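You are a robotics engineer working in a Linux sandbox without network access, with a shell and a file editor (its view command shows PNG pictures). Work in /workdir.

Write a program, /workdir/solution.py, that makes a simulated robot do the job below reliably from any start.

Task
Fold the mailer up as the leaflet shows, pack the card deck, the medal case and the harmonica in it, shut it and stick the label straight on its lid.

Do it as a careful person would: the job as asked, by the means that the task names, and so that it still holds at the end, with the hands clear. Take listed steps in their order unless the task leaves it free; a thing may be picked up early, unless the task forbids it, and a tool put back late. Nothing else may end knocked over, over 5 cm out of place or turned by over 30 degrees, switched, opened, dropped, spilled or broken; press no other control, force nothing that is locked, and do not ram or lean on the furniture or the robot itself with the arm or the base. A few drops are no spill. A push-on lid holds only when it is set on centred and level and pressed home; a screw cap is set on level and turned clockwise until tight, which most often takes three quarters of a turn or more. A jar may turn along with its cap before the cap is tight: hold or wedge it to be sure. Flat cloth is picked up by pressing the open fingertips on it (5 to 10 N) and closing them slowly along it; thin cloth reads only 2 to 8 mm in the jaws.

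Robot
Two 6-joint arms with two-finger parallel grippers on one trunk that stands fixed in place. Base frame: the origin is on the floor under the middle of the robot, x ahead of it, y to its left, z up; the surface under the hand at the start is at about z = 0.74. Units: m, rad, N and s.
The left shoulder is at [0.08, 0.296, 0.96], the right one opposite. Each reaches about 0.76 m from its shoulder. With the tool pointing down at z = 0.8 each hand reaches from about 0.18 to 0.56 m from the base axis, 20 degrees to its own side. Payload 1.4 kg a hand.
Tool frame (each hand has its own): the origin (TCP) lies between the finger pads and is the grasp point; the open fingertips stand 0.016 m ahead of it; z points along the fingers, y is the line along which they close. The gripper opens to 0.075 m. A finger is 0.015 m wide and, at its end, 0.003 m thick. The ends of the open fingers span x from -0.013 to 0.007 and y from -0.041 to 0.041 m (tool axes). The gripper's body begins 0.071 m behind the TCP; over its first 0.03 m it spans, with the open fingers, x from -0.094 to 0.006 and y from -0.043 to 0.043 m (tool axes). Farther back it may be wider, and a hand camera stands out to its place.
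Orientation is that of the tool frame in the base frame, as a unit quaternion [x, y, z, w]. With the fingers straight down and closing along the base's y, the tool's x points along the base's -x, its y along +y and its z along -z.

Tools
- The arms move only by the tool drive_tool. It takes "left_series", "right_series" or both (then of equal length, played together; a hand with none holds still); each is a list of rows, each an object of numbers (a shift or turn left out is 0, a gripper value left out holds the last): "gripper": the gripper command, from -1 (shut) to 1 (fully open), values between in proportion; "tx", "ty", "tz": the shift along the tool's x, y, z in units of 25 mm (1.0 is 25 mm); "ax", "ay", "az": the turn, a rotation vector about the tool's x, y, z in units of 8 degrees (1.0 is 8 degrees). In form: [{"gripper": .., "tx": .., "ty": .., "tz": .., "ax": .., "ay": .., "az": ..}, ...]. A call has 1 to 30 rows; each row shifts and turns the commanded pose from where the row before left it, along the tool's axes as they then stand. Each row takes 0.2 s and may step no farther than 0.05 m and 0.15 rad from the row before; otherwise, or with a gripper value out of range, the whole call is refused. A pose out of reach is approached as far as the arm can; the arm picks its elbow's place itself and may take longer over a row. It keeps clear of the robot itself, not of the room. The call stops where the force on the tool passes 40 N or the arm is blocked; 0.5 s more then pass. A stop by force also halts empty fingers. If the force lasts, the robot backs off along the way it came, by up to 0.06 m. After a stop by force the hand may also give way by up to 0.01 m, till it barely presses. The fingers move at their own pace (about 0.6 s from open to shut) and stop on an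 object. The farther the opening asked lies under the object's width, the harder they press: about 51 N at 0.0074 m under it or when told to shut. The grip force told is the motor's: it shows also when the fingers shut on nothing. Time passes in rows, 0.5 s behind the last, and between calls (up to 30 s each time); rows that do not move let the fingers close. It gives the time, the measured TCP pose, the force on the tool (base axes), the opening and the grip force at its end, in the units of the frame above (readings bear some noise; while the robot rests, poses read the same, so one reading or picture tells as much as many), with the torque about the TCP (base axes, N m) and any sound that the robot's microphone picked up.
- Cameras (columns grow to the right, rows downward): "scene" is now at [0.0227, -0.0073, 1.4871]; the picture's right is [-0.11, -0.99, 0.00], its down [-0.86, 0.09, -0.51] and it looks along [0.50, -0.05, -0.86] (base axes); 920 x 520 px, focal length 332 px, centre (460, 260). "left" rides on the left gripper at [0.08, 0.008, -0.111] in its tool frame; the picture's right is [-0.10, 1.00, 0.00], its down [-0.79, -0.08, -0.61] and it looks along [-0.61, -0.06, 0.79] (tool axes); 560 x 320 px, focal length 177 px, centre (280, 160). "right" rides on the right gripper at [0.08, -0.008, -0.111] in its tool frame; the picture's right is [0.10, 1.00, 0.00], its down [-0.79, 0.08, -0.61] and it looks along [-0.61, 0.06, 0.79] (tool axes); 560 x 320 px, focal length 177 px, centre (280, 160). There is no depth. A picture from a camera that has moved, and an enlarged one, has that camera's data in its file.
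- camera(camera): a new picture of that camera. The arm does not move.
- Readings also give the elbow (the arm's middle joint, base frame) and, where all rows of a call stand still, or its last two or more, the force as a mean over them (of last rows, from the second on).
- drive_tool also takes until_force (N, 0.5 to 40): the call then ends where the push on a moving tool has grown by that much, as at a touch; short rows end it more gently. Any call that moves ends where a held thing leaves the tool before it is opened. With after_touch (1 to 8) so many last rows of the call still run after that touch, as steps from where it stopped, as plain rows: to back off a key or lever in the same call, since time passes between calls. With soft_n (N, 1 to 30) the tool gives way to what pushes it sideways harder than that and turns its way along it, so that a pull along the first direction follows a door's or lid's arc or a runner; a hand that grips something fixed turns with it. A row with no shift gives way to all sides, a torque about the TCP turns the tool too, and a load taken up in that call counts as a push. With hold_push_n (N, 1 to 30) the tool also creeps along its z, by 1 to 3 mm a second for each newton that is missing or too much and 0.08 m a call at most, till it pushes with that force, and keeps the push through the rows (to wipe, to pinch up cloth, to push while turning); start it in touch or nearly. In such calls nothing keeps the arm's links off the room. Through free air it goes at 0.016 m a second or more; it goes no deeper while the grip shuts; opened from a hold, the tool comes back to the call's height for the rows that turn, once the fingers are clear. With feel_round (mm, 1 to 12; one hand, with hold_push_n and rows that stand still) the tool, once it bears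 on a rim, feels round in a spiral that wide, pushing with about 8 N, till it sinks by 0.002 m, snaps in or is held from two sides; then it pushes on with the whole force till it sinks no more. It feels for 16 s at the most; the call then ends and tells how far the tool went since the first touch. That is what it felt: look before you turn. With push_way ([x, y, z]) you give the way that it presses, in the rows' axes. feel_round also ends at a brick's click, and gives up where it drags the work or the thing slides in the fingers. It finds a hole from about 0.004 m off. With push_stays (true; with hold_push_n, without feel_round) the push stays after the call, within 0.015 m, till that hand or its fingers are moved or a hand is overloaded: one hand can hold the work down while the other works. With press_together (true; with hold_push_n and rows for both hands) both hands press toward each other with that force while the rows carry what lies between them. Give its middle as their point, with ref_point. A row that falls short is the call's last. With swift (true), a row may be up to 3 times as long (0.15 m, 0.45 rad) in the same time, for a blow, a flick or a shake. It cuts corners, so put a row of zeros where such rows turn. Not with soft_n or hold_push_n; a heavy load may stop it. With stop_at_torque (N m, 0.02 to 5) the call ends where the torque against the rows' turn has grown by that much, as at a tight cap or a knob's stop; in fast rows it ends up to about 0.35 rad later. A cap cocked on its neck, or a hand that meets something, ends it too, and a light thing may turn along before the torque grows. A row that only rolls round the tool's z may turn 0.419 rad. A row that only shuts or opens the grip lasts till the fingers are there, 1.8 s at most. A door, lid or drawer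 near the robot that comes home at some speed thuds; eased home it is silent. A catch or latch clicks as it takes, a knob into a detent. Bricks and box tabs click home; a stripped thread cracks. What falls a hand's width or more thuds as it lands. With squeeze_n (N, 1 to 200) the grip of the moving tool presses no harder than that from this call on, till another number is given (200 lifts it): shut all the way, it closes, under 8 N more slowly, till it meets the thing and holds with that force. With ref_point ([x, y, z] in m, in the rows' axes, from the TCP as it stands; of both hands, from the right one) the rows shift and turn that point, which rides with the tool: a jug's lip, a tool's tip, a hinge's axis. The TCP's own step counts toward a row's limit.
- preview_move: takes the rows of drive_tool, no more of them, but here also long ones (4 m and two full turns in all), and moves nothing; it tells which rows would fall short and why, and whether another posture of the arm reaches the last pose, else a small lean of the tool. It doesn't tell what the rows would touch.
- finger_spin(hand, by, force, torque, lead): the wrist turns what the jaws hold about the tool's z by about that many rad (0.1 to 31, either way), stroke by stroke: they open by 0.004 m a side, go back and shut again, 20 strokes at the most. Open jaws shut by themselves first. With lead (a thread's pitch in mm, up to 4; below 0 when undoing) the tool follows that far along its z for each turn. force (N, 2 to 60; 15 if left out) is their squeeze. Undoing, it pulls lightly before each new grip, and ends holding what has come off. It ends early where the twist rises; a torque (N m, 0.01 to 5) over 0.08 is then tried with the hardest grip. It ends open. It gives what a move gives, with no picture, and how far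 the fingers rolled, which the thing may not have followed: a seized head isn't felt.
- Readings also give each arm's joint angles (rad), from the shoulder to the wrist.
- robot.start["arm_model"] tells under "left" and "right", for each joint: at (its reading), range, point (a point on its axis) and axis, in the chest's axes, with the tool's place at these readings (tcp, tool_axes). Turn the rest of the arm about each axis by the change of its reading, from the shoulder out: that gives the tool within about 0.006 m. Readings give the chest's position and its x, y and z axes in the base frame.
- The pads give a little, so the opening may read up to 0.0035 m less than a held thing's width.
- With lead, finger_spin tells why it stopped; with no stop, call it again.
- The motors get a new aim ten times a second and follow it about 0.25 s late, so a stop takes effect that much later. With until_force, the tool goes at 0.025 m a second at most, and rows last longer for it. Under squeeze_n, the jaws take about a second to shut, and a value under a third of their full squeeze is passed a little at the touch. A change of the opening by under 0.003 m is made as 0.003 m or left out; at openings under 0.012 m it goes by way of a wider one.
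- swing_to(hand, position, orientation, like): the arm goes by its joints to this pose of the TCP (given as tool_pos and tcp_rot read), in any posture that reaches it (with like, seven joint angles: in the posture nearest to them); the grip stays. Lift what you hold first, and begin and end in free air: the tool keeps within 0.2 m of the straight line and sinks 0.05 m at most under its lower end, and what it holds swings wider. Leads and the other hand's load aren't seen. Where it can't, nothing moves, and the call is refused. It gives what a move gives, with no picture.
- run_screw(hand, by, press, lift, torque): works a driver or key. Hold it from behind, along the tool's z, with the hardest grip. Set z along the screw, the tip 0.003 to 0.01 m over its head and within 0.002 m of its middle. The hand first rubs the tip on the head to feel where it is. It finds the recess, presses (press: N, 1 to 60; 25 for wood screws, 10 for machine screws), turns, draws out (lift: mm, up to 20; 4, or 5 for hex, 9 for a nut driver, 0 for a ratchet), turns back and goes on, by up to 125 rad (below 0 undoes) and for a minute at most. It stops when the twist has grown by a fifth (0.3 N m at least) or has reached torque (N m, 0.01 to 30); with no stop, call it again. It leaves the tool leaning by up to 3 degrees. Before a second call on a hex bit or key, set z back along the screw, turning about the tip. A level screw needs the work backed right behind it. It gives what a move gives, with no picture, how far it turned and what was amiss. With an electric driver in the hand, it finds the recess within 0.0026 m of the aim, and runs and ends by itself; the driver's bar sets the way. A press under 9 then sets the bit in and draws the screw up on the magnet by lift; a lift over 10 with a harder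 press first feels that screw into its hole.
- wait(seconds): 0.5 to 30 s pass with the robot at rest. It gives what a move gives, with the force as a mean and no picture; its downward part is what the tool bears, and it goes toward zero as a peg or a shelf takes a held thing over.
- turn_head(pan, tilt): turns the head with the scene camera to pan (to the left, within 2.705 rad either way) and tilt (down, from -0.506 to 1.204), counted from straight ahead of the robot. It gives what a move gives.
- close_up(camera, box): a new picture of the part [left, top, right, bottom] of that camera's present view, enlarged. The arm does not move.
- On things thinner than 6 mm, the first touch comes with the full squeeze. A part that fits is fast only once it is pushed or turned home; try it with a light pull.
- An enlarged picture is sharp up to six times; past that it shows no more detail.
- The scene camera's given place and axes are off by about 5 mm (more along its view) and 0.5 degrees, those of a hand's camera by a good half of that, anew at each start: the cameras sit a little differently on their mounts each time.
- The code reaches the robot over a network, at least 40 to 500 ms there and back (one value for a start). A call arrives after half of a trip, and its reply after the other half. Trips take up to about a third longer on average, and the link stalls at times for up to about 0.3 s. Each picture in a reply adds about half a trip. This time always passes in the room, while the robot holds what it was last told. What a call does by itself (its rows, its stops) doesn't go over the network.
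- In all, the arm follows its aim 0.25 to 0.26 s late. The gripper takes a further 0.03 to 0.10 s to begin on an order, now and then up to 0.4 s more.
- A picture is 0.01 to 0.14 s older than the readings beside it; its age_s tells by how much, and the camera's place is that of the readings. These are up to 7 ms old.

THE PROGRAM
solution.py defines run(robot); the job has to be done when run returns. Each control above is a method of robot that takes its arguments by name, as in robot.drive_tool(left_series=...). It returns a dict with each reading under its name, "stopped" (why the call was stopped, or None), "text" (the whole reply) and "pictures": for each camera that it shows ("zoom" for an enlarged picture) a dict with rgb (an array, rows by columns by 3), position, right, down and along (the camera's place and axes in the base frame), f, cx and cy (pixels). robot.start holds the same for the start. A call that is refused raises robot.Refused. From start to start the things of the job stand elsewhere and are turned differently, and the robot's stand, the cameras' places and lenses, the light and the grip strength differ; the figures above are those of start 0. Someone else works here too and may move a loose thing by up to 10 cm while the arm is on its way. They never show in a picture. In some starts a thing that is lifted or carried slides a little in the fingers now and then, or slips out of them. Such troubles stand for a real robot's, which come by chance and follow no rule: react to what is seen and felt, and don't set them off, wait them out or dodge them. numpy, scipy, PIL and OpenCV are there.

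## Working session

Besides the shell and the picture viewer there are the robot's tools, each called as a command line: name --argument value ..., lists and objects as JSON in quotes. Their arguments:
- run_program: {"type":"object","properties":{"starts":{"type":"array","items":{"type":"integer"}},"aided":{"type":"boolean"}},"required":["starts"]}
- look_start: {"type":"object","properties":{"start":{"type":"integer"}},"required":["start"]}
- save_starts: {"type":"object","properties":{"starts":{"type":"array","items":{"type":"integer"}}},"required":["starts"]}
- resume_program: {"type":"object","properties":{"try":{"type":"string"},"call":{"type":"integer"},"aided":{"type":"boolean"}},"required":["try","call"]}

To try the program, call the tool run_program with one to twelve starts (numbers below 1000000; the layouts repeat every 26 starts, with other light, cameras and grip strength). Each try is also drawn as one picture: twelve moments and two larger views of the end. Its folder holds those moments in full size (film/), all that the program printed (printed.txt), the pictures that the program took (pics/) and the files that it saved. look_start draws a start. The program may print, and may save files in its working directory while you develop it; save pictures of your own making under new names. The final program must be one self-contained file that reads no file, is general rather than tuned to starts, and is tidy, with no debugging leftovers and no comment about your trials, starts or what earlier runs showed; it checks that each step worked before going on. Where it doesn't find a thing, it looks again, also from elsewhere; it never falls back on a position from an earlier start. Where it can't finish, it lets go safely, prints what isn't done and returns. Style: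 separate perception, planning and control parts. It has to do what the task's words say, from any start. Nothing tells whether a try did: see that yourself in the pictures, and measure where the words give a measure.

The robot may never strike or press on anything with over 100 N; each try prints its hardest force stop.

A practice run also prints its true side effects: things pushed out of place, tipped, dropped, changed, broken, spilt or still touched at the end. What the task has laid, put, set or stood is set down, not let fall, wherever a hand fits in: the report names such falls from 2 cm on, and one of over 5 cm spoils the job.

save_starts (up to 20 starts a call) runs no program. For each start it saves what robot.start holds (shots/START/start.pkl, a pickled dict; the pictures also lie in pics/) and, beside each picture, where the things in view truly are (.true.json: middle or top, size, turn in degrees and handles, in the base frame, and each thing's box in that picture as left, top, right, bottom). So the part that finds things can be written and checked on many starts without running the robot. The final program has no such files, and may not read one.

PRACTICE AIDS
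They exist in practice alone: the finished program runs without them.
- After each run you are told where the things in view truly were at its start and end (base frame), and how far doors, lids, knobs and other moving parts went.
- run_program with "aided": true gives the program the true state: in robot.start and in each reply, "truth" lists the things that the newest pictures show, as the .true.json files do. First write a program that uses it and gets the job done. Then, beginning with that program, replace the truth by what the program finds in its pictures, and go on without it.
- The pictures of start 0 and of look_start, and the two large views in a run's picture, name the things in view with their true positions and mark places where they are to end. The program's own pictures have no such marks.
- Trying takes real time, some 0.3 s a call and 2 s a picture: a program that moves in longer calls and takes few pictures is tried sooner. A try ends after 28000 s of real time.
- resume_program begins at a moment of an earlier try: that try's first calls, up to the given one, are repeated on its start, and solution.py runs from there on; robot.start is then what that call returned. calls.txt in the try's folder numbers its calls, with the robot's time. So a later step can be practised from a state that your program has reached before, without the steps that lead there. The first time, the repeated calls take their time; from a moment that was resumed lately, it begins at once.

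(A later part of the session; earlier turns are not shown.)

run_program --starts '[87,89,91,92,93,99,83,90,96,100,101,81]' --aided true

```text
start 87: the program ran to its end; ended at 1608 s after 582 calls; force stops 0; side effects: none; picture: runs/094_start87/film.png
truly, at the start (base frame, m): mailer middle [0.388, 0.086, 0.741], turned -128.0 degrees; card deck middle [0.43, 0.401, 0.748], turned -117.0 degrees; mailer inside top [0.391, 0.084, 0.743], turned -128.0 degrees; medal case middle [0.624, 0.297, 0.748], turned 122.0 degrees; harmonica middle [0.374, -0.165, 0.748], turned -123.0 degrees; label middle [0.625, -0.273, 0.815], turned -63.0 degrees; mailer right wall top middle [0.281, -0.052, 0.741], turned to 0.0 degrees (shut 90.0, open 0.0); mailer right outer wall middle [0.306, -0.021, 0.741], turned to -0.0 degrees (shut 90.0, open 0.0); mailer right back ear middle [0.389, -0.068, 0.741], turned to 0.0 degrees (shut 90.0, open 0.0); mailer right inner wall middle [0.257, -0.084, 0.741], turned to 0.0 degrees (shut 90.0, open 0.0); mailer right front ear middle [0.239, 0.047, 0.741], turned to -0.0 degrees (shut 90.0, open 0.0); mailer right lid wing middle [0.468, -0.12, 0.741], turned to 0.0 degrees (shut 90.0, open 0.0); mailer back wall middle [0.464, 0.028, 0.741], turned to -0.0 degrees (shut 90.0, open 0.0); mailer lid middle [0.538, -0.03, 0.741], turned to -0.0 degrees (shut 90.0, open 0.0); mailer front wall middle [0.313, 0.144, 0.741], turned to 0.0 degrees (shut 90.0, open 0.0); mailer tuck flap middle [0.61, -0.085, 0.741], turned to -0.0 degrees (shut 90.0, open 0.0)
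truly, at the end (base frame, m): mailer middle [0.463, 0.007, 0.741], turned -102.0 degrees; medal case middle [0.463, 0.009, 0.768], turned 167.0 degrees; harmonica middle [0.465, 0.006, 0.785], turned -118.0 degrees; label middle [0.461, -0.014, 0.814], turned -101.0 degrees; mailer right wall top middle [0.443, -0.086, 0.814], turned to 93.2 degrees (shut 90.0, open 0.0); mailer right front ear middle [0.411, -0.079, 0.777], turned to 89.5 degrees (shut 90.0, open 0.0); mailer left front ear middle [0.451, 0.107, 0.777], turned to 89.5 degrees (shut 90.0, open 0.0); mailer right outer wall middle [0.442, -0.089, 0.778], turned to 89.6 degrees (shut 90.0, open 0.0); mailer right inner wall middle [0.444, -0.082, 0.778], turned to 86.2 degrees (shut 90.0, open 0.0); mailer right lid wing middle [0.446, -0.078, 0.785], turned to 89.2 degrees (shut 90.0, open 0.0); mailer left wall top middle [0.483, 0.1, 0.814], turned to 94.1 degrees (shut 90.0, open 0.0); mailer left outer wall middle [0.484, 0.104, 0.778], turned to 89.6 degrees (shut 90.0, open 0.0); mailer left inner wall middle [0.483, 0.097, 0.778], turned to 85.3 degrees (shut 90.0, open 0.0); mailer left lid wing middle [0.483, 0.092, 0.785], turned to 89.2 degrees (shut 90.0, open 0.0); mailer front wall middle [0.405, 0.02, 0.778], turned to 89.4 degrees (shut 90.0, open 0.0); mailer tuck flap middle [0.408, 0.019, 0.777], turned to 88.2 degrees (shut 90.0, open 0.0)
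truly, parts that move: mailer right wall top turns from 90 (shut) to 0 (open) degrees: 0 at the start, -0.1 to 94.8 on the way, 93.2 at the end; mailer right outer wall turns from 90 (shut) to 0 (open) degrees: -0 at the start, -0.2 to 90.4 on the way, 89.6 at the end; mailer right back ear turns from 90 (shut) to 0 (open) degrees: 0 at the start, -13.2 to 137.9 on the way, 89.5 at the end; mailer right inner wall turns from 90 (shut) to 0 (open) degrees: 0 at the start, 0 to 118.5 on the way, 86.2 at the end; mailer right front ear turns from 90 (shut) to 0 (open) degrees: -0 at the start, -8.4 to 146.2 on the way, 89.5 at the end; mailer right lid wing turns from 90 (shut) to 0 (open) degrees: 0 at the start, 0 to 99.5 on the way, 89.2 at the end; mailer back wall turns from 90 (shut) to 0 (open) degrees: -0 at the start, -0 to 142.4 on the way, 90.9 at the end; mailer lid turns from 90 (shut) to 0 (open) degrees: -0 at the start, -24.2 to 91.4 on the way, 91.4 at the end
DONE 12

start 89: the program ran to its end; ended at 1538 s after 539 calls; force stops 0; side effects: none; picture: runs/094_start89/film.png
truly, at the start (base frame, m): mailer middle [0.396, 0.03, 0.741], turned -59.0 degrees; card deck middle [0.366, 0.376, 0.748], turned 123.0 degrees; mailer inside top [0.4, 0.032, 0.743], turned -59.0 degrees; medal case middle [0.693, 0.236, 0.748], turned 52.0 degrees; harmonica middle [0.386, -0.292, 0.748], turned -121.0 degrees; label middle [0.634, -0.385, 0.815], turned -52.0 degrees; mailer left outer wall middle [0.327, 0.146, 0.741], turned to -0.0 degrees (shut 90.0, open 0.0); mailer left wall top middle [0.306, 0.18, 0.741], turned to 0.0 degrees (shut 90.0, open 0.0); mailer right front ear middle [0.378, -0.122, 0.741], turned to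 -0.0 degrees (shut 90.0, open 0.0); mailer left front ear middle [0.253, 0.086, 0.741], turned to -0.0 degrees (shut 90.0, open 0.0); mailer front wall middle [0.314, -0.019, 0.741], turned to -0.0 degrees (shut 90.0, open 0.0); mailer left inner wall middle [0.286, 0.214, 0.741], turned to 0.0 degrees (shut 90.0, open 0.0); mailer left back ear middle [0.414, 0.183, 0.741], turned to 0.0 degrees (shut 90.0, open 0.0); mailer right outer wall middle [0.466, -0.085, 0.741], turned to -0.0 degrees (shut 90.0, open 0.0); mailer right wall top middle [0.486, -0.12, 0.741], turned to 0.0 degrees (shut 90.0, open 0.0); mailer back wall middle [0.478, 0.08, 0.741], turned to -0.0 degrees (shut 90.0, open 0.0)
truly, at the end (base frame, m): mailer middle [0.418, 0.023, 0.741], turned -70.0 degrees; medal case middle [0.419, 0.025, 0.768], turned 18.0 degrees; harmonica middle [0.423, 0.022, 0.785], turned -88.0 degrees; label middle [0.419, 0.002, 0.814], turned -69.0 degrees; mailer left wall top middle [0.385, 0.112, 0.814], turned to 94.3 degrees (shut 90.0, open 0.0); mailer left outer wall middle [0.384, 0.115, 0.778], turned to 89.7 degrees (shut 90.0, open 0.0); mailer left front ear middle [0.354, 0.101, 0.777], turned to 89.5 degrees (shut 90.0, open 0.0); mailer left lid wing middle [0.389, 0.105, 0.785], turned to 89.2 degrees (shut 90.0, open 0.0); mailer left inner wall middle [0.386, 0.109, 0.778], turned to 85.1 degrees (shut 90.0, open 0.0); mailer right front ear middle [0.42, -0.078, 0.777], turned to 89.5 degrees (shut 90.0, open 0.0); mailer right wall top middle [0.451, -0.066, 0.814], turned to 93.9 degrees (shut 90.0, open 0.0); mailer lid middle [0.418, 0.023, 0.812], turned to 91.3 degrees (shut 90.0, open 0.0); mailer right outer wall middle [0.452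, -0.069, 0.778], turned to 89.6 degrees (shut 90.0, open 0.0); mailer right inner wall middle [0.45, -0.063, 0.778], turned to 85.6 degrees (shut 90.0, open 0.0); mailer right lid wing middle [0.45, -0.059, 0.785], turned to 89.2 degrees (shut 90.0, open 0.0); mailer front wall middle [0.362, 0.002, 0.778], turned to 89.3 degrees (shut 90.0, open 0.0)
truly, parts that move: mailer left outer wall turns from 90 (shut) to 0 (open) degrees: -0 at the start, -0 to 90.3 on the way, 89.7 at the end; mailer left wall top turns from 90 (shut) to 0 (open) degrees: 0 at the start, 0 to 99.5 on the way, 94.3 at the end; mailer right front ear turns from 90 (shut) to 0 (open) degrees: -0 at the start, -8 to 145.4 on the way, 89.5 at the end; mailer left front ear turns from 90 (shut) to 0 (open) degrees: -0 at the start, -8 to 147.8 on the way, 89.5 at the end; mailer front wall turns from 90 (shut) to 0 (open) degrees: -0 at the start, -0 to 138.9 on the way, 89.3 at the end; mailer left inner wall turns from 90 (shut) to 0 (open) degrees: 0 at the start, -0.1 to 105.8 on the way, 85.1 at the end; mailer left back ear turns from 90 (shut) to 0 (open) degrees: 0 at the start, -14.1 to 141.6 on the way, 89.5 at the end; mailer right outer wall turns from 90 (shut) to 0 (open) degrees: -0 at the start, -0.1 to 90.3 on the way, 89.6 at the end
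DONE 12

start 91: the program ran to its end; ended at 1282 s after 501 calls; force stops 0; side effects: none; picture: runs/094_start91/film.png
truly, at the start (base frame, m): mailer middle [0.418, 0.129, 0.741], turned -144.0 degrees; card deck middle [0.289, 0.345, 0.748], turned 21.0 degrees; mailer inside top [0.42, 0.126, 0.743], turned -144.0 degrees; medal case middle [0.391, 0.479, 0.748], turned -148.0 degrees; harmonica middle [0.381, -0.326, 0.748], turned -113.0 degrees; label middle [0.494, -0.304, 0.815], turned -92.0 degrees; mailer front wall middle [0.362, 0.206, 0.741], turned to 0.0 degrees (shut 90.0, open 0.0); mailer left front ear middle [0.46, 0.277, 0.741], turned to -0.0 degrees (shut 90.0, open 0.0); mailer left outer wall middle [0.527, 0.209, 0.741], turned to -0.0 degrees (shut 90.0, open 0.0); mailer right front ear middle [0.264, 0.134, 0.741], turned to -0.0 degrees (shut 90.0, open 0.0); mailer left wall top middle [0.559, 0.232, 0.741], turned to 0.0 degrees (shut 90.0, open 0.0); mailer right outer wall middle [0.309, 0.05, 0.741], turned to -0.0 degrees (shut 90.0, open 0.0); mailer left inner wall middle [0.591, 0.255, 0.741], turned to 0.0 degrees (shut 90.0, open 0.0); mailer back wall middle [0.474, 0.052, 0.741], turned to -0.0 degrees (shut 90.0, open 0.0); mailer left back ear middle [0.571, 0.125, 0.741], turned to 0.0 degrees (shut 90.0, open 0.0); mailer right wall top middle [0.277, 0.026, 0.741], turned to 0.0 degrees (shut 90.0, open 0.0)
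truly, at the end (base frame, m): mailer middle [0.45, 0.002, 0.741], turned -76.0 degrees; medal case middle [0.455, 0.004, 0.768], turned -167.0 degrees; harmonica middle [0.455, -0.005, 0.785], turned -78.0 degrees; label middle [0.456, -0.021, 0.814], turned -77.0 degrees; mailer left wall top middle [0.427, 0.094, 0.814], turned to 94.3 degrees (shut 90.0, open 0.0); mailer left front ear middle [0.395, 0.086, 0.777], turned to 89.5 degrees (shut 90.0, open 0.0); label feeder middle [0.532, -0.306, 0.777], turned -92.0 degrees; mailer left outer wall middle [0.427, 0.097, 0.778], turned to 89.7 degrees (shut 90.0, open 0.0); mailer left inner wall middle [0.428, 0.09, 0.778], turned to 85.2 degrees (shut 90.0, open 0.0); mailer left lid wing middle [0.431, 0.087, 0.785], turned to 89.2 degrees (shut 90.0, open 0.0); mailer right front ear middle [0.44, -0.099, 0.777], turned to 89.5 degrees (shut 90.0, open 0.0); mailer right wall top middle [0.472, -0.091, 0.814], turned to 94.2 degrees (shut 90.0, open 0.0); mailer right outer wall middle [0.473, -0.094, 0.778], turned to 89.7 degrees (shut 90.0, open 0.0); mailer right inner wall middle [0.471, -0.087, 0.778], turned to 85.2 degrees (shut 90.0, open 0.0); mailer right lid wing middle [0.472, -0.083, 0.785], turned to 89.2 degrees (shut 90.0, open 0.0); mailer front wall middle [0.392, -0.012, 0.778], turned to 89.4 degrees (shut 90.0, open 0.0)
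truly, parts that move: mailer front wall turns from 90 (shut) to 0 (open) degrees: 0 at the start, 0 to 139.6 on the way, 89.4 at the end; mailer left front ear turns from 90 (shut) to 0 (open) degrees: -0 at the start, -9.4 to 145.8 on the way, 89.5 at the end; mailer left outer wall turns from 90 (shut) to 0 (open) degrees: -0 at the start, -0 to 90.3 on the way, 89.7 at the end; mailer right front ear turns from 90 (shut) to 0 (open) degrees: -0 at the start, -9.4 to 145.9 on the way, 89.5 at the end; mailer left wall top turns from 90 (shut) to 0 (open) degrees: 0 at the start, -0.4 to 98.4 on the way, 94.3 at the end; mailer right outer wall turns from 90 (shut) to 0 (open) degrees: -0 at the start, -0.1 to 90.3 on the way, 89.7 at the end; mailer left inner wall turns from 90 (shut) to 0 (open) degrees: 0 at the start, 0 to 105.1 on the way, 85.2 at the end; mailer back wall turns from 90 (shut) to 0 (open) degrees: -0 at the start, -0 to 142.8 on the way, 90.8 at the end
DONE 12

start 92: the program ran to its end; ended at 1378 s after 511 calls; force stops 0; side effects: none; picture: runs/094_start92/film.png
truly, at the start (base frame, m): mailer middle [0.383, -0.002, 0.741], turned -111.0 degrees; card deck middle [0.551, 0.351, 0.748], turned -173.0 degrees; mailer inside top [0.387, -0.004, 0.743], turned -111.0 degrees; medal case middle [0.426, 0.297, 0.748], turned -116.0 degrees; harmonica middle [0.401, -0.305, 0.748], turned 69.0 degrees; label middle [0.619, -0.43, 0.815], turned -86.0 degrees; mailer right wall top middle [0.32, -0.166, 0.741], turned to 0.0 degrees (shut 90.0, open 0.0); mailer right inner wall middle [0.306, -0.202, 0.741], turned to 0.0 degrees (shut 90.0, open 0.0); mailer right outer wall middle [0.334, -0.128, 0.741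], turned to -0.0 degrees (shut 90.0, open 0.0); mailer right back ear middle [0.427, -0.15, 0.741], turned to 0.0 degrees (shut 90.0, open 0.0); mailer left front ear middle [0.339, 0.145, 0.741], turned to -0.0 degrees (shut 90.0, open 0.0); mailer right front ear middle [0.251, -0.082, 0.741], turned to -0.0 degrees (shut 90.0, open 0.0); mailer right lid wing middle [0.518, -0.177, 0.741], turned to 0.0 degrees (shut 90.0, open 0.0); mailer front wall middle [0.294, 0.032, 0.741], turned to -0.0 degrees (shut 90.0, open 0.0); mailer left outer wall middle [0.432, 0.123, 0.741], turned to -0.0 degrees (shut 90.0, open 0.0); mailer left wall top middle [0.446, 0.161, 0.741], turned to 0.0 degrees (shut 90.0, open 0.0)
truly, at the end (base frame, m): mailer middle [0.428, -0.004, 0.741], turned -94.0 degrees; medal case middle [0.43, -0.002, 0.768], turned 176.0 degrees; harmonica middle [0.432, -0.008, 0.785], turned -109.0 degrees; label middle [0.422, -0.026, 0.814], turned -93.0 degrees; mailer right wall top middle [0.422, -0.099, 0.814], turned to 93.7 degrees (shut 90.0, open 0.0); mailer right front ear middle [0.389, -0.097, 0.777], turned to 89.5 degrees (shut 90.0, open 0.0); mailer left front ear middle [0.401, 0.093, 0.777], turned to 89.5 degrees (shut 90.0, open 0.0); mailer left wall top middle [0.434, 0.091, 0.814], turned to 94.7 degrees (shut 90.0, open 0.0); mailer right outer wall middle [0.422, -0.102, 0.778], turned to 89.6 degrees (shut 90.0, open 0.0); mailer right inner wall middle [0.422, -0.095, 0.778], turned to 85.8 degrees (shut 90.0, open 0.0); mailer right lid wing middle [0.424, -0.091, 0.785], turned to 89.2 degrees (shut 90.0, open 0.0); mailer left outer wall middle [0.434, 0.094, 0.778], turned to 89.7 degrees (shut 90.0, open 0.0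); mailer left inner wall middle [0.434, 0.087, 0.778], turned to 84.8 degrees (shut 90.0, open 0.0); mailer left lid wing middle [0.435, 0.083, 0.785], turned to 89.2 degrees (shut 90.0, open 0.0); mailer front wall middle [0.369, 0.0, 0.778], turned to 89.3 degrees (shut 90.0, open 0.0); mailer tuck flap middle [0.372, -0.001, 0.777], turned to 88.3 degrees (shut 90.0, open 0.0)
truly, parts that move: mailer right wall top turns from 90 (shut) to 0 (open) degrees: 0 at the start, -0.4 to 94.9 on the way, 93.7 at the end; mailer right inner wall turns from 90 (shut) to 0 (open) degrees: 0 at the start, -0.1 to 112.7 on the way, 85.8 at the end; mailer right outer wall turns from 90 (shut) to 0 (open) degrees: -0 at the start, -0.1 to 90.4 on the way, 89.6 at the end; mailer right back ear turns from 90 (shut) to 0 (open) degrees: 0 at the start, -0.9 to 140.3 on the way, 89.5 at the end; mailer left front ear turns from 90 (shut) to 0 (open) degrees: -0 at the start, -3.3 to 148.7 on the way, 89.5 at the end; mailer right front ear turns from 90 (shut) to 0 (open) degrees: -0 at the start, -3.3 to 145.9 on the way, 89.5 at the end; mailer right lid wing turns from 90 (shut) to 0 (open) degrees: 0 at the start, -0.4 to 99.9 on the way, 89.2 at the end; mailer front wall turns from 90 (shut) to 0 (open) degrees: -0 at the start, -0 to 136.2 on the way, 89.3 at the end
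DONE 12

start 93: the program ran to its end; ended at 1344 s after 509 calls; force stops 0; side effects: none; picture: runs/094_start93/film.png
truly, at the start (base frame, m): mailer middle [0.418, -0.069, 0.741], turned 63.0 degrees; card deck middle [0.286, 0.422, 0.748], turned 114.0 degrees; mailer inside top [0.414, -0.068, 0.743], turned 63.0 degrees; medal case middle [0.652, 0.236, 0.748], turned -25.0 degrees; harmonica middle [0.238, -0.352, 0.748], turned 91.0 degrees; label middle [0.405, -0.368, 0.815], turned -105.0 degrees; mailer left wall top middle [0.337, -0.225, 0.741], turned to 0.0 degrees (shut 90.0, open 0.0); mailer left outer wall middle [0.356, -0.189, 0.741], turned to -0.0 degrees (shut 90.0, open 0.0); mailer left inner wall middle [0.319, -0.26, 0.741], turned to 0.0 degrees (shut 90.0, open 0.0); mailer left front ear middle [0.446, -0.221, 0.741], turned to -0.0 degrees (shut 90.0, open 0.0); mailer left back ear middle [0.278, -0.134, 0.741], turned to 0.0 degrees (shut 90.0, open 0.0); label feeder middle [0.442, -0.378, 0.777], turned -105.0 degrees; mailer front wall middle [0.502, -0.113, 0.741], turned to 0.0 degrees (shut 90.0, open 0.0); mailer back wall middle [0.333, -0.026, 0.741], turned to -0.0 degrees (shut 90.0, open 0.0); mailer left lid wing middle [0.197, -0.084, 0.741], turned to 0.0 degrees (shut 90.0, open 0.0); mailer lid middle [0.25, 0.018, 0.741], turned to -0.0 degrees (shut 90.0, open 0.0)
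truly, at the end (base frame, m): mailer middle [0.426, -0.011, 0.741], turned -77.0 degrees; medal case middle [0.429, -0.009, 0.768], turned 12.0 degrees; harmonica middle [0.435, -0.022, 0.785], turned 87.0 degrees; label middle [0.429, -0.036, 0.814], turned -78.0 degrees; label feeder middle [0.442, -0.378, 0.777], turned -105.0 degrees; mailer left wall top middle [0.405, 0.082, 0.814], turned to 94.3 degrees (shut 90.0, open 0.0); mailer left front ear middle [0.373, 0.075, 0.777], turned to 89.5 degrees (shut 90.0, open 0.0); mailer right front ear middle [0.415, -0.111, 0.777], turned to 89.5 degrees (shut 90.0, open 0.0); mailer left outer wall middle [0.405, 0.085, 0.778], turned to 89.7 degrees (shut 90.0, open 0.0); mailer right wall top middle [0.447, -0.104, 0.814], turned to 94.2 degrees (shut 90.0, open 0.0); mailer left inner wall middle [0.406, 0.078, 0.778], turned to 85.1 degrees (shut 90.0, open 0.0); mailer left lid wing middle [0.409, 0.075, 0.785], turned to 89.2 degrees (shut 90.0, open 0.0); mailer right outer wall middle [0.448, -0.107, 0.778], turned to 89.7 degrees (shut 90.0, open 0.0); mailer right inner wall middle [0.446, -0.1, 0.778], turned to 85.2 degrees (shut 90.0, open 0.0); mailer right lid wing middle [0.447, -0.096, 0.785], turned to 89.2 degrees (shut 90.0, open 0.0); mailer front wall middle [0.368, -0.024, 0.778], turned to 89.3 degrees (shut 90.0, open 0.0)
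truly, parts that move: mailer left wall top turns from 90 (shut) to 0 (open) degrees: 0 at the start, 0 to 99.5 on the way, 94.3 at the end; mailer left outer wall turns from 90 (shut) to 0 (open) degrees: -0 at the start, -0 to 90.3 on the way, 89.7 at the end; mailer left inner wall turns from 90 (shut) to 0 (open) degrees: 0 at the start, -1.6 to 104.3 on the way, 85.1 at the end; mailer left front ear turns from 90 (shut) to 0 (open) degrees: -0 at the start, -4.4 to 144.1 on the way, 89.5 at the end; mailer left back ear turns from 90 (shut) to 0 (open) degrees: 0 at the start, -14.3 to 140.1 on the way, 89.5 at the end; mailer front wall turns from 90 (shut) to 0 (open) degrees: 0 at the start, 0 to 137 on the way, 89.3 at the end; mailer back wall turns from 90 (shut) to 0 (open) degrees: -0 at the start, -0 to 142.9 on the way, 91 at the end; mailer left lid wing turns from 90 (shut) to 0 (open) degrees: 0 at the start, -1.3 to 98.4 on the way, 89.2 at the end
DONE 12

start 99: the program ran to its end; ended at 3367 s after 1222 calls; force stops 0; side effects: none; picture: runs/094_start99/film.png
truly, at the start (base frame, m): mailer middle [0.46, 0.095, 0.741], turned -49.0 degrees; card deck middle [0.373, 0.538, 0.748], turned -80.0 degrees; mailer inside top [0.463, 0.098, 0.743], turned -49.0 degrees; medal case middle [0.519, 0.434, 0.748], turned 175.0 degrees; harmonica middle [0.351, -0.31, 0.748], turned -46.0 degrees; label middle [0.622, -0.178, 0.815], turned -99.0 degrees; mailer front wall middle [0.389, 0.033, 0.741], turned to 0.0 degrees (shut 90.0, open 0.0); mailer left front ear middle [0.31, 0.125, 0.741], turned to -0.0 degrees (shut 90.0, open 0.0); mailer right front ear middle [0.469, -0.058, 0.741], turned to -0.0 degrees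 (shut 90.0, open 0.0); mailer left wall top middle [0.345, 0.227, 0.741], turned to 0.0 degrees (shut 90.0, open 0.0); mailer left inner wall middle [0.32, 0.257, 0.741], turned to 0.0 degrees (shut 90.0, open 0.0); mailer left outer wall middle [0.372, 0.197, 0.741], turned to -0.0 degrees (shut 90.0, open 0.0); mailer left back ear middle [0.451, 0.249, 0.741], turned to 0.0 degrees (shut 90.0, open 0.0); mailer right outer wall middle [0.549, -0.006, 0.741], turned to -0.0 degrees (shut 90.0, open 0.0); mailer right wall top middle [0.576, -0.036, 0.741], turned to 0.0 degrees (shut 90.0, open 0.0); mailer back wall middle [0.533, 0.158, 0.741], turned to -0.0 degrees (shut 90.0, open 0.0)
truly, at the end (base frame, m): mailer middle [0.404, 0.007, 0.741], turned -95.0 degrees; card deck middle [0.396, 0.004, 0.751], turned 173.0 degrees; mailer inside top [0.408, 0.006, 0.743], turned -95.0 degrees; medal case middle [0.409, 0.002, 0.768], turned 174.0 degrees; harmonica middle [0.408, 0.001, 0.785], turned 84.0 degrees; label middle [0.622, -0.178, 0.815], turned -99.0 degrees; mailer right wall top middle [0.392, -0.136, 0.802], turned to 44.0 degrees (shut 90.0, open 0.0); mailer right inner wall middle [0.395, -0.101, 0.813], turned to 72.2 degrees (shut 90.0, open 0.0); mailer right lid wing middle [0.434, -0.097, 0.873], turned to 60.2 degrees (shut 90.0, open 0.0); mailer right outer wall middle [0.394, -0.114, 0.77], turned to 51.4 degrees (shut 90.0, open 0.0); mailer right front ear middle [0.363, -0.086, 0.777], turned to 86.6 degrees (shut 90.0, open 0.0); mailer left front ear middle [0.38, 0.104, 0.777], turned to 89.5 degrees (shut 90.0, open 0.0); mailer left wall top middle [0.412, 0.102, 0.814], turned to 92.6 degrees (shut 90.0, open 0.0); mailer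 left lid wing middle [0.453, 0.104, 0.873], turned to 57.9 degrees (shut 90.0, open 0.0); mailer left outer wall middle [0.413, 0.105, 0.778], turned to 89.6 degrees (shut 90.0, open 0.0); mailer left inner wall middle [0.412, 0.098, 0.778], turned to 86.8 degrees (shut 90.0, open 0.0)
truly, parts that move: mailer front wall turns from 90 (shut) to 0 (open) degrees: 0 at the start, 0 to 138.4 on the way, 89.7 at the end; mailer left front ear turns from 90 (shut) to 0 (open) degrees: -0 at the start, -7 to 148.9 on the way, 89.5 at the end; mailer right front ear turns from 90 (shut) to 0 (open) degrees: -0 at the start, -7 to 144.1 on the way, 86.6 at the end; mailer left wall top turns from 90 (shut) to 0 (open) degrees: 0 at the start, -0.1 to 99.3 on the way, 92.6 at the end; mailer left inner wall turns from 90 (shut) to 0 (open) degrees: 0 at the start, -1.6 to 107.1 on the way, 86.8 at the end; mailer left outer wall turns from 90 (shut) to 0 (open) degrees: -0 at the start, -0 to 90.3 on the way, 89.6 at the end; mailer left back ear turns from 90 (shut) to 0 (open) degrees: 0 at the start, -13.7 to 137.9 on the way, 89.5 at the end; mailer right outer wall turns from 90 (shut) to 0 (open) degrees: -0 at the start, -0.2 to 90.3 on the way, 51.4 at the end
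GAVE UP 9 the box cannot be moved into place

start 83: the program ran to its end; ended at 1363 s after 524 calls; force stops 0; side effects: none; picture: runs/094_start83/film.png
truly, at the start (base frame, m): mailer middle [0.394, -0.143, 0.741], turned -57.0 degrees; card deck middle [0.334, 0.297, 0.748], turned 21.0 degrees; mailer inside top [0.397, -0.141, 0.743], turned -57.0 degrees; medal case middle [0.5, 0.208, 0.748], turned -28.0 degrees; harmonica middle [0.305, -0.477, 0.748], turned 169.0 degrees; label middle [0.611, -0.356, 0.815], turned -108.0 degrees; mailer left inner wall middle [0.278, 0.037, 0.741], turned to 0.0 degrees (shut 90.0, open 0.0); mailer front wall middle [0.313, -0.194, 0.741], turned to -0.0 degrees (shut 90.0, open 0.0); mailer left wall top middle [0.3, 0.004, 0.741], turned to 0.0 degrees (shut 90.0, open 0.0); mailer right front ear middle [0.38, -0.296, 0.741], turned to -0.0 degrees (shut 90.0, open 0.0); mailer left outer wall middle [0.321, -0.029, 0.741], turned to -0.0 degrees (shut 90.0, open 0.0); mailer left back ear middle [0.408, 0.01, 0.741], turned to 0.0 degrees (shut 90.0, open 0.0); mailer right outer wall middle [0.466, -0.257, 0.741], turned to -0.0 degrees (shut 90.0, open 0.0); mailer left front ear middle [0.249, -0.092, 0.741], turned to -0.0 degrees (shut 90.0, open 0.0); mailer right wall top middle [0.488, -0.291, 0.741], turned to 0.0 degrees (shut 90.0, open 0.0); mailer back wall middle [0.474, -0.092, 0.741], turned to -0.0 degrees (shut 90.0, open 0.0)
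truly, at the end (base frame, m): mailer middle [0.424, -0.009, 0.741], turned -92.0 degrees; medal case middle [0.429, -0.008, 0.768], turned -3.0 degrees; harmonica middle [0.429, -0.011, 0.785], turned -92.0 degrees; label middle [0.421, -0.031, 0.814], turned -92.0 degrees; mailer right wall top middle [0.42, -0.104, 0.814], turned to 93.5 degrees (shut 90.0, open 0.0); mailer right front ear middle [0.387, -0.103, 0.777], turned to 89.5 degrees (shut 90.0, open 0.0); mailer left front ear middle [0.394, 0.088, 0.777], turned to 89.5 degrees (shut 90.0, open 0.0); mailer left wall top middle [0.427, 0.086, 0.814], turned to 94.6 degrees (shut 90.0, open 0.0); mailer right outer wall middle [0.42, -0.107, 0.778], turned to 89.6 degrees (shut 90.0, open 0.0); mailer left outer wall middle [0.427, 0.09, 0.778], turned to 89.7 degrees (shut 90.0, open 0.0); mailer right inner wall middle [0.421, -0.1, 0.778], turned to 85.9 degrees (shut 90.0, open 0.0); mailer right lid wing middle [0.422, -0.096, 0.785], turned to 89.2 degrees (shut 90.0, open 0.0); mailer left inner wall middle [0.427, 0.083, 0.778], turned to 84.8 degrees (shut 90.0, open 0.0); mailer left lid wing middle [0.428, 0.079, 0.785], turned to 89.2 degrees (shut 90.0, open 0.0); mailer front wall middle [0.364, -0.007, 0.778], turned to 89.3 degrees (shut 90.0, open 0.0); mailer tuck flap middle [0.367, -0.007, 0.777], turned to 88.3 degrees (shut 90.0, open 0.0)
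truly, parts that move: mailer left inner wall turns from 90 (shut) to 0 (open) degrees: 0 at the start, -1.6 to 105.1 on the way, 84.8 at the end; mailer front wall turns from 90 (shut) to 0 (open) degrees: -0 at the start, -0 to 137.6 on the way, 89.3 at the end; mailer left wall top turns from 90 (shut) to 0 (open) degrees: 0 at the start, 0 to 99.4 on the way, 94.6 at the end; mailer right front ear turns from 90 (shut) to 0 (open) degrees: -0 at the start, -5.5 to 143.4 on the way, 89.5 at the end; mailer left outer wall turns from 90 (shut) to 0 (open) degrees: -0 at the start, -0 to 90.3 on the way, 89.7 at the end; mailer left back ear turns from 90 (shut) to 0 (open) degrees: 0 at the start, -13.9 to 137.9 on the way, 89.5 at the end; mailer right outer wall turns from 90 (shut) to 0 (open) degrees: -0 at the start, -0.2 to 90.4 on the way, 89.6 at the end; mailer left front ear turns from 90 (shut) to 0 (open) degrees: -0 at the start, -5.5 to 146.9 on the way, 89.5 at the end
DONE 12

start 90: the program ran to its end; ended at 1384 s after 513 calls; force stops 0; side effects: none; picture: runs/094_start90/film.png
truly, at the start (base frame, m): mailer middle [0.41, 0.033, 0.741], turned -87.0 degrees; card deck middle [0.47, 0.441, 0.748], turned -139.0 degrees; mailer inside top [0.414, 0.033, 0.743], turned -87.0 degrees; medal case middle [0.597, 0.335, 0.748], turned -174.0 degrees; harmonica middle [0.296, -0.266, 0.748], turned -151.0 degrees; label middle [0.524, -0.319, 0.815], turned -88.0 degrees; mailer right front ear middle [0.321, -0.093, 0.741], turned to -0.0 degrees (shut 90.0, open 0.0); mailer left front ear middle [0.31, 0.15, 0.741], turned to -0.0 degrees (shut 90.0, open 0.0); mailer left wall top middle [0.402, 0.208, 0.741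], turned to 0.0 degrees (shut 90.0, open 0.0); mailer left inner wall middle [0.4, 0.247, 0.741], turned to 0.0 degrees (shut 90.0, open 0.0); mailer left outer wall middle [0.403, 0.168, 0.741], turned to -0.0 degrees (shut 90.0, open 0.0); mailer right outer wall middle [0.416, -0.102, 0.741], turned to -0.0 degrees (shut 90.0, open 0.0); mailer right wall top middle [0.418, -0.142, 0.741], turned to 0.0 degrees (shut 90.0, open 0.0); mailer front wall middle [0.315, 0.029, 0.741], turned to -0.0 degrees (shut 90.0, open 0.0); mailer right inner wall middle [0.42, -0.181, 0.741], turned to 0.0 degrees (shut 90.0, open 0.0); mailer left back ear middle [0.498, 0.159, 0.741], turned to 0.0 degrees (shut 90.0, open 0.0)
truly, at the end (base frame, m): mailer middle [0.392, -0.008, 0.741], turned -76.0 degrees; medal case middle [0.391, -0.005, 0.768], turned -167.0 degrees; harmonica middle [0.396, -0.006, 0.785], turned -79.0 degrees; label middle [0.396, -0.03, 0.814], turned -76.0 degrees; mailer right front ear middle [0.384, -0.108, 0.777], turned to 89.5 degrees (shut 90.0, open 0.0); mailer left wall top middle [0.369, 0.085, 0.814], turned to 94.2 degrees (shut 90.0, open 0.0); mailer right wall top middle [0.415, -0.1, 0.815], turned to 80.7 degrees (shut 90.0, open 0.0); mailer left front ear middle [0.337, 0.077, 0.777], turned to 89.5 degrees (shut 90.0, open 0.0); mailer left outer wall middle [0.368, 0.088, 0.778], turned to 89.7 degrees (shut 90.0, open 0.0); mailer right outer wall middle [0.416, -0.103, 0.778], turned to 89.7 degrees (shut 90.0, open 0.0); mailer left inner wall middle [0.37, 0.081, 0.778], turned to 85.2 degrees (shut 90.0, open 0.0); mailer left lid wing middle [0.372, 0.078, 0.785], turned to 89.2 degrees (shut 90.0, open 0.0); mailer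 right inner wall middle [0.415, -0.096, 0.78], turned to 98.7 degrees (shut 90.0, open 0.0); mailer right lid wing middle [0.415, -0.092, 0.785], turned to 89.2 degrees (shut 90.0, open 0.0); label feeder middle [0.562, -0.318, 0.777], turned -88.0 degrees; mailer front wall middle [0.335, -0.022, 0.778], turned to 89.3 degrees (shut 90.0, open 0.0)
truly, parts that move: mailer right front ear turns from 90 (shut) to 0 (open) degrees: -0 at the start, -6.9 to 143.5 on the way, 89.5 at the end; mailer left front ear turns from 90 (shut) to 0 (open) degrees: -0 at the start, -6.9 to 148.7 on the way, 89.5 at the end; mailer left wall top turns from 90 (shut) to 0 (open) degrees: 0 at the start, 0 to 99.2 on the way, 94.2 at the end; mailer left inner wall turns from 90 (shut) to 0 (open) degrees: 0 at the start, 0 to 104.5 on the way, 85.2 at the end; mailer left outer wall turns from 90 (shut) to 0 (open) degrees: -0 at the start, -0 to 90.3 on the way, 89.7 at the end; mailer right outer wall turns from 90 (shut) to 0 (open) degrees: -0 at the start, -0 to 90.4 on the way, 89.7 at the end; mailer right wall top turns from 90 (shut) to 0 (open) degrees: 0 at the start, -0.2 to 80.9 on the way, 80.7 at the end; mailer front wall turns from 90 (shut) to 0 (open) degrees: -0 at the start, -0 to 138.4 on the way, 89.3 at the end
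DONE 12

start 96: the program ran to its end; ended at 1259 s after 494 calls; force stops 0; side effects: none; picture: runs/094_start96/film.png
truly, at the start (base frame, m): mailer middle [0.315, -0.052, 0.741], turned -93.0 degrees; card deck middle [0.467, 0.256, 0.748], turned -178.0 degrees; mailer inside top [0.319, -0.052, 0.743], turned -93.0 degrees; medal case middle [0.387, 0.382, 0.748], turned -110.0 degrees; harmonica middle [0.596, -0.225, 0.748], turned -115.0 degrees; label middle [0.43, -0.462, 0.815], turned -50.0 degrees; mailer left wall top middle [0.325, 0.123, 0.741], turned to 0.0 degrees (shut 90.0, open 0.0); mailer left outer wall middle [0.323, 0.083, 0.741], turned to -0.0 degrees (shut 90.0, open 0.0); mailer left inner wall middle [0.327, 0.162, 0.741], turned to 0.0 degrees (shut 90.0, open 0.0); mailer left front ear middle [0.228, 0.074, 0.741], turned to -0.0 degrees (shut 90.0, open 0.0); mailer left back ear middle [0.416, 0.064, 0.741], turned to 0.0 degrees (shut 90.0, open 0.0); label feeder middle [0.459, -0.438, 0.777], turned -50.0 degrees; mailer front wall middle [0.22, -0.047, 0.741], turned to -0.0 degrees (shut 90.0, open 0.0); mailer back wall middle [0.411, -0.057, 0.741], turned to -0.0 degrees (shut 90.0, open 0.0); mailer left lid wing middle [0.511, 0.052, 0.741], turned to 0.0 degrees (shut 90.0, open 0.0); mailer lid middle [0.504, -0.062, 0.741], turned to -0.0 degrees (shut 90.0, open 0.0)
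truly, at the end (base frame, m): mailer middle [0.456, 0.053, 0.741], turned -71.0 degrees; medal case middle [0.453, 0.053, 0.768], turned -163.0 degrees; harmonica middle [0.458, 0.048, 0.785], turned -75.0 degrees; label middle [0.466, 0.025, 0.814], turned -71.0 degrees; mailer left wall top middle [0.425, 0.143, 0.814], turned to 93.9 degrees (shut 90.0, open 0.0); label feeder middle [0.459, -0.438, 0.777], turned -50.0 degrees; mailer left front ear middle [0.394, 0.132, 0.777], turned to 89.5 degrees (shut 90.0, open 0.0); mailer left outer wall middle [0.424, 0.146, 0.778], turned to 89.6 degrees (shut 90.0, open 0.0); mailer left inner wall middle [0.427, 0.14, 0.778], turned to 85.5 degrees (shut 90.0, open 0.0); mailer left lid wing middle [0.429, 0.136, 0.785], turned to 89.2 degrees (shut 90.0, open 0.0); mailer lid middle [0.457, 0.053, 0.812], turned to 91.5 degrees (shut 90.0, open 0.0); mailer front wall middle [0.4, 0.034, 0.778], turned to 89.4 degrees (shut 90.0, open 0.0); mailer tuck flap middle [0.403, 0.035, 0.777], turned to 88.2 degrees (shut 90.0, open 0.0); mailer right front ear middle [0.457, -0.047, 0.777], turned to 89.5 degrees (shut 90.0, open 0.0); mailer right wall top middle [0.488, -0.037, 0.814], turned to 94.2 degrees (shut 90.0, open 0.0); mailer right outer wall middle [0.489, -0.04, 0.778], turned to 89.6 degrees (shut 90.0, open 0.0)
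truly, parts that move: mailer left wall top turns from 90 (shut) to 0 (open) degrees: 0 at the start, -0.7 to 99.4 on the way, 93.9 at the end; mailer left outer wall turns from 90 (shut) to 0 (open) degrees: -0 at the start, -0 to 90.3 on the way, 89.6 at the end; mailer left inner wall turns from 90 (shut) to 0 (open) degrees: 0 at the start, -0.7 to 105.5 on the way, 85.5 at the end; mailer left front ear turns from 90 (shut) to 0 (open) degrees: -0 at the start, -9.2 to 146.7 on the way, 89.5 at the end; mailer left back ear turns from 90 (shut) to 0 (open) degrees: 0 at the start, -15.9 to 141.9 on the way, 89.5 at the end; mailer front wall turns from 90 (shut) to 0 (open) degrees: -0 at the start, -0 to 139.5 on the way, 89.4 at the end; mailer back wall turns from 90 (shut) to 0 (open) degrees: -0 at the start, -0 to 143.4 on the way, 90.8 at the end; mailer left lid wing turns from 90 (shut) to 0 (open) degrees: 0 at the start, -0.6 to 102.1 on the way, 89.2 at the end
DONE 12

start 100: the program ran to its end; ended at 1205 s after 461 calls; force stops 0; side effects: none; picture: runs/094_start100/film.png
truly, at the start (base frame, m): mailer middle [0.406, -0.004, 0.741], turned -27.0 degrees; card deck middle [0.481, 0.466, 0.748], turned 120.0 degrees; mailer inside top [0.407, 0.0, 0.743], turned -27.0 degrees; medal case middle [0.37, 0.392, 0.748], turned 160.0 degrees; harmonica middle [0.602, -0.256, 0.748], turned 151.0 degrees; label middle [0.383, -0.391, 0.815], turned -79.0 degrees; mailer left back ear middle [0.34, 0.135, 0.741], turned to 0.0 degrees (shut 90.0, open 0.0); mailer left wall top middle [0.249, 0.075, 0.741], turned to 0.0 degrees (shut 90.0, open 0.0); mailer left outer wall middle [0.285, 0.057, 0.741], turned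 to -0.0 degrees (shut 90.0, open 0.0); mailer left inner wall middle [0.214, 0.092, 0.741], turned to 0.0 degrees (shut 90.0, open 0.0); mailer left lid wing middle [0.389, 0.216, 0.741], turned to 0.0 degrees (shut 90.0, open 0.0); label feeder middle [0.42, -0.384, 0.777], turned -79.0 degrees; mailer back wall middle [0.449, 0.081, 0.741], turned to -0.0 degrees (shut 90.0, open 0.0); mailer lid middle [0.491, 0.165, 0.741], turned to -0.0 degrees (shut 90.0, open 0.0); mailer left front ear middle [0.255, -0.034, 0.741], turned to -0.0 degrees (shut 90.0, open 0.0); mailer tuck flap middle [0.531, 0.246, 0.741], turned to -0.0 degrees (shut 90.0, open 0.0)
truly, at the end (base frame, m): mailer middle [0.407, -0.002, 0.741], turned -77.0 degrees; medal case middle [0.407, 0.0, 0.768], turned -168.0 degrees; harmonica middle [0.41, -0.005, 0.785], turned -92.0 degrees; label middle [0.417, -0.029, 0.814], turned -78.0 degrees; label feeder middle [0.42, -0.384, 0.777], turned -79.0 degrees; mailer left wall top middle [0.385, 0.091, 0.814], turned to 94.3 degrees (shut 90.0, open 0.0); mailer left front ear middle [0.353, 0.083, 0.777], turned to 89.5 degrees (shut 90.0, open 0.0); mailer left outer wall middle [0.384, 0.094, 0.778], turned to 89.7 degrees (shut 90.0, open 0.0); mailer right front ear middle [0.396, -0.102, 0.777], turned to 89.5 degrees (shut 90.0, open 0.0); mailer left inner wall middle [0.386, 0.087, 0.778], turned to 85.1 degrees (shut 90.0, open 0.0); mailer left lid wing middle [0.388, 0.083, 0.785], turned to 89.2 degrees (shut 90.0, open 0.0); mailer right wall top middle [0.428, -0.095, 0.814], turned to 94.2 degrees (shut 90.0, open 0.0); mailer right outer wall middle [0.429, -0.098, 0.778], turned to 89.7 degrees (shut 90.0, open 0.0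); mailer right inner wall middle [0.428, -0.091, 0.778], turned to 85.2 degrees (shut 90.0, open 0.0); mailer right lid wing middle [0.428, -0.087, 0.785], turned to 89.2 degrees (shut 90.0, open 0.0); mailer front wall middle [0.349, -0.016, 0.778], turned to 89.3 degrees (shut 90.0, open 0.0)
truly, parts that move: mailer left back ear turns from 90 (shut) to 0 (open) degrees: 0 at the start, -13 to 140.3 on the way, 89.5 at the end; mailer left wall top turns from 90 (shut) to 0 (open) degrees: 0 at the start, 0 to 99.3 on the way, 94.3 at the end; mailer left outer wall turns from 90 (shut) to 0 (open) degrees: -0 at the start, -0 to 90.3 on the way, 89.7 at the end; mailer left inner wall turns from 90 (shut) to 0 (open) degrees: 0 at the start, 0 to 104.5 on the way, 85.1 at the end; mailer left lid wing turns from 90 (shut) to 0 (open) degrees: 0 at the start, -1.4 to 99.3 on the way, 89.2 at the end; mailer back wall turns from 90 (shut) to 0 (open) degrees: -0 at the start, -0 to 142.3 on the way, 91 at the end; mailer lid turns from 90 (shut) to 0 (open) degrees: -0 at the start, -24 to 91.3 on the way, 91.3 at the end; mailer left front ear turns from 90 (shut) to 0 (open) degrees: -0 at the start, -5.4 to 146.3 on the way, 89.5 at the end
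DONE 12

start 101: the program ran to its end; ended at 1182 s after 466 calls; force stops 0; side effects: none; picture: runs/094_start101/film.png
truly, at the start (base frame, m): mailer middle [0.383, 0.033, 0.741], turned -49.0 degrees; card deck middle [0.288, 0.299, 0.748], turned 61.0 degrees; mailer inside top [0.386, 0.035, 0.743], turned -49.0 degrees; medal case middle [0.504, 0.36, 0.748], turned -169.0 degrees; harmonica middle [0.325, -0.451, 0.748], turned 170.0 degrees; label middle [0.601, -0.337, 0.815], turned -126.0 degrees; mailer left outer wall middle [0.295, 0.135, 0.741], turned to -0.0 degrees (shut 90.0, open 0.0); mailer left wall top middle [0.269, 0.165, 0.741], turned to 0.0 degrees (shut 90.0, open 0.0); mailer left back ear middle [0.375, 0.186, 0.741], turned to 0.0 degrees (shut 90.0, open 0.0); mailer left inner wall middle [0.243, 0.194, 0.741], turned to 0.0 degrees (shut 90.0, open 0.0); mailer left front ear middle [0.232, 0.063, 0.741], turned to -0.0 degrees (shut 90.0, open 0.0); mailer back wall middle [0.455, 0.095, 0.741], turned to -0.0 degrees (shut 90.0, open 0.0); mailer front wall middle [0.311, -0.03, 0.741], turned to 0.0 degrees (shut 90.0, open 0.0); mailer left lid wing middle [0.451, 0.243, 0.741], turned to 0.0 degrees (shut 90.0, open 0.0); mailer lid middle [0.526, 0.157, 0.741], turned to -0.0 degrees (shut 90.0, open 0.0); mailer right back ear middle [0.534, 0.003, 0.741], turned to 0.0 degrees (shut 90.0, open 0.0)
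truly, at the end (base frame, m): mailer middle [0.44, 0.004, 0.741], turned -94.0 degrees; medal case middle [0.44, 0.004, 0.768], turned 175.0 degrees; harmonica middle [0.447, -0.001, 0.785], turned -95.0 degrees; label middle [0.436, -0.02, 0.814], turned -94.0 degrees; mailer right wall top middle [0.433, -0.091, 0.814], turned to 94.3 degrees (shut 90.0, open 0.0); mailer right front ear middle [0.4, -0.088, 0.777], turned to 89.5 degrees (shut 90.0, open 0.0); mailer left front ear middle [0.415, 0.101, 0.777], turned to 89.5 degrees (shut 90.0, open 0.0); mailer left wall top middle [0.448, 0.099, 0.814], turned to 94.7 degrees (shut 90.0, open 0.0); mailer right outer wall middle [0.433, -0.094, 0.778], turned to 89.7 degrees (shut 90.0, open 0.0); mailer right inner wall middle [0.433, -0.087, 0.778], turned to 85.1 degrees (shut 90.0, open 0.0); mailer right lid wing middle [0.435, -0.083, 0.785], turned to 89.2 degrees (shut 90.0, open 0.0); mailer left outer wall middle [0.448, 0.102, 0.778], turned to 89.7 degrees (shut 90.0, open 0.0); mailer left inner wall middle [0.447, 0.095, 0.778], turned to 84.7 degrees (shut 90.0, open 0.0); mailer left lid wing middle [0.448, 0.091, 0.785], turned to 89.2 degrees (shut 90.0, open 0.0); mailer front wall middle [0.381, 0.009, 0.778], turned to 89.3 degrees (shut 90.0, open 0.0); mailer tuck flap middle [0.384, 0.008, 0.777], turned to 88.4 degrees (shut 90.0, open 0.0)
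truly, parts that move: mailer left outer wall turns from 90 (shut) to 0 (open) degrees: -0 at the start, -0 to 90.3 on the way, 89.7 at the end; mailer left wall top turns from 90 (shut) to 0 (open) degrees: 0 at the start, 0 to 99.5 on the way, 94.7 at the end; mailer left back ear turns from 90 (shut) to 0 (open) degrees: 0 at the start, -17.8 to 142.2 on the way, 89.5 at the end; mailer left inner wall turns from 90 (shut) to 0 (open) degrees: 0 at the start, -1.6 to 104 on the way, 84.7 at the end; mailer left front ear turns from 90 (shut) to 0 (open) degrees: -0 at the start, -4.4 to 145.8 on the way, 89.5 at the end; mailer back wall turns from 90 (shut) to 0 (open) degrees: -0 at the start, -0 to 144 on the way, 91 at the end; mailer front wall turns from 90 (shut) to 0 (open) degrees: 0 at the start, 0 to 137 on the way, 89.3 at the end; mailer left lid wing turns from 90 (shut) to 0 (open) degrees: 0 at the start, -1.2 to 98.4 on the way, 89.2 at the end
DONE 12

start 81: the program ran to its end; ended at 1373 s after 509 calls; force stops 1, the hardest at 40 N; side effects: none; picture: runs/094_start81/film.png
truly, at the start (base frame, m): mailer middle [0.328, -0.069, 0.741], turned -108.0 degrees; card deck middle [0.415, 0.39, 0.748], turned 166.0 degrees; mailer inside top [0.332, -0.071, 0.743], turned -108.0 degrees; medal case middle [0.487, 0.222, 0.748], turned -22.0 degrees; harmonica middle [0.244, -0.434, 0.748], turned 170.0 degrees; label middle [0.351, -0.479, 0.815], turned -103.0 degrees; mailer right back ear middle [0.379, -0.214, 0.741], turned to 0.0 degrees (shut 90.0, open 0.0); mailer right outer wall middle [0.286, -0.198, 0.741], turned to -0.0 degrees (shut 90.0, open 0.0); mailer right wall top middle [0.273, -0.235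, 0.741], turned to 0.0 degrees (shut 90.0, open 0.0); mailer right inner wall middle [0.261, -0.273, 0.741], turned to 0.0 degrees (shut 90.0, open 0.0); mailer back wall middle [0.419, -0.1, 0.741], turned to -0.0 degrees (shut 90.0, open 0.0); mailer right lid wing middle [0.472, -0.238, 0.741], turned to 0.0 degrees (shut 90.0, open 0.0); mailer right front ear middle [0.201, -0.155, 0.741], turned to -0.0 degrees (shut 90.0, open 0.0); mailer lid middle [0.508, -0.129, 0.741], turned to -0.0 degrees (shut 90.0, open 0.0); mailer front wall middle [0.238, -0.04, 0.741], turned to -0.0 degrees (shut 90.0, open 0.0); mailer left back ear middle [0.456, 0.016, 0.741], turned to 0.0 degrees (shut 90.0, open 0.0)
truly, at the end (base frame, m): mailer middle [0.424, -0.001, 0.741], turned -94.0 degrees; medal case middle [0.427, 0.0, 0.768], turned -3.0 degrees; harmonica middle [0.428, -0.004, 0.785], turned -109.0 degrees; label middle [0.417, -0.022, 0.814], turned -95.0 degrees; label feeder middle [0.388, -0.488, 0.777], turned -104.0 degrees; mailer right wall top middle [0.417, -0.096, 0.814], turned to 93.5 degrees (shut 90.0, open 0.0); mailer right front ear middle [0.384, -0.094, 0.777], turned to 89.5 degrees (shut 90.0, open 0.0); mailer left front ear middle [0.398, 0.096, 0.777], turned to 89.5 degrees (shut 90.0, open 0.0); mailer left wall top middle [0.431, 0.094, 0.814], turned to 94.5 degrees (shut 90.0, open 0.0); mailer right outer wall middle [0.416, -0.1, 0.778], turned to 89.6 degrees (shut 90.0, open 0.0); mailer right inner wall middle [0.417, -0.092, 0.778], turned to 86.0 degrees (shut 90.0, open 0.0); mailer right lid wing middle [0.419, -0.089, 0.785], turned to 89.2 degrees (shut 90.0, open 0.0); mailer left outer wall middle [0.431, 0.097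, 0.778], turned to 89.7 degrees (shut 90.0, open 0.0); mailer left inner wall middle [0.431, 0.09, 0.778], turned to 84.9 degrees (shut 90.0, open 0.0); mailer left lid wing middle [0.432, 0.086, 0.785], turned to 89.2 degrees (shut 90.0, open 0.0); mailer front wall middle [0.364, 0.003, 0.778], turned to 89.3 degrees (shut 90.0, open 0.0)
truly, parts that move: mailer right back ear turns from 90 (shut) to 0 (open) degrees: 0 at the start, -0.5 to 137.6 on the way, 89.5 at the end; mailer right outer wall turns from 90 (shut) to 0 (open) degrees: -0 at the start, -0.1 to 90.3 on the way, 89.6 at the end; mailer right wall top turns from 90 (shut) to 0 (open) degrees: 0 at the start, -0.2 to 94.9 on the way, 93.5 at the end; mailer right inner wall turns from 90 (shut) to 0 (open) degrees: 0 at the start, 0 to 120.2 on the way, 86 at the end; mailer back wall turns from 90 (shut) to 0 (open) degrees: -0 at the start, -0 to 143.1 on the way, 91 at the end; mailer right lid wing turns from 90 (shut) to 0 (open) degrees: 0 at the start, -0.4 to 98.9 on the way, 89.2 at the end; mailer right front ear turns from 90 (shut) to 0 (open) degrees: -0 at the start, -9.4 to 144 on the way, 89.5 at the end; mailer lid turns from 90 (shut) to 0 (open) degrees: -0 at the start, -25.2 to 91.3 on the way, 91.3 at the end
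DONE 12
```

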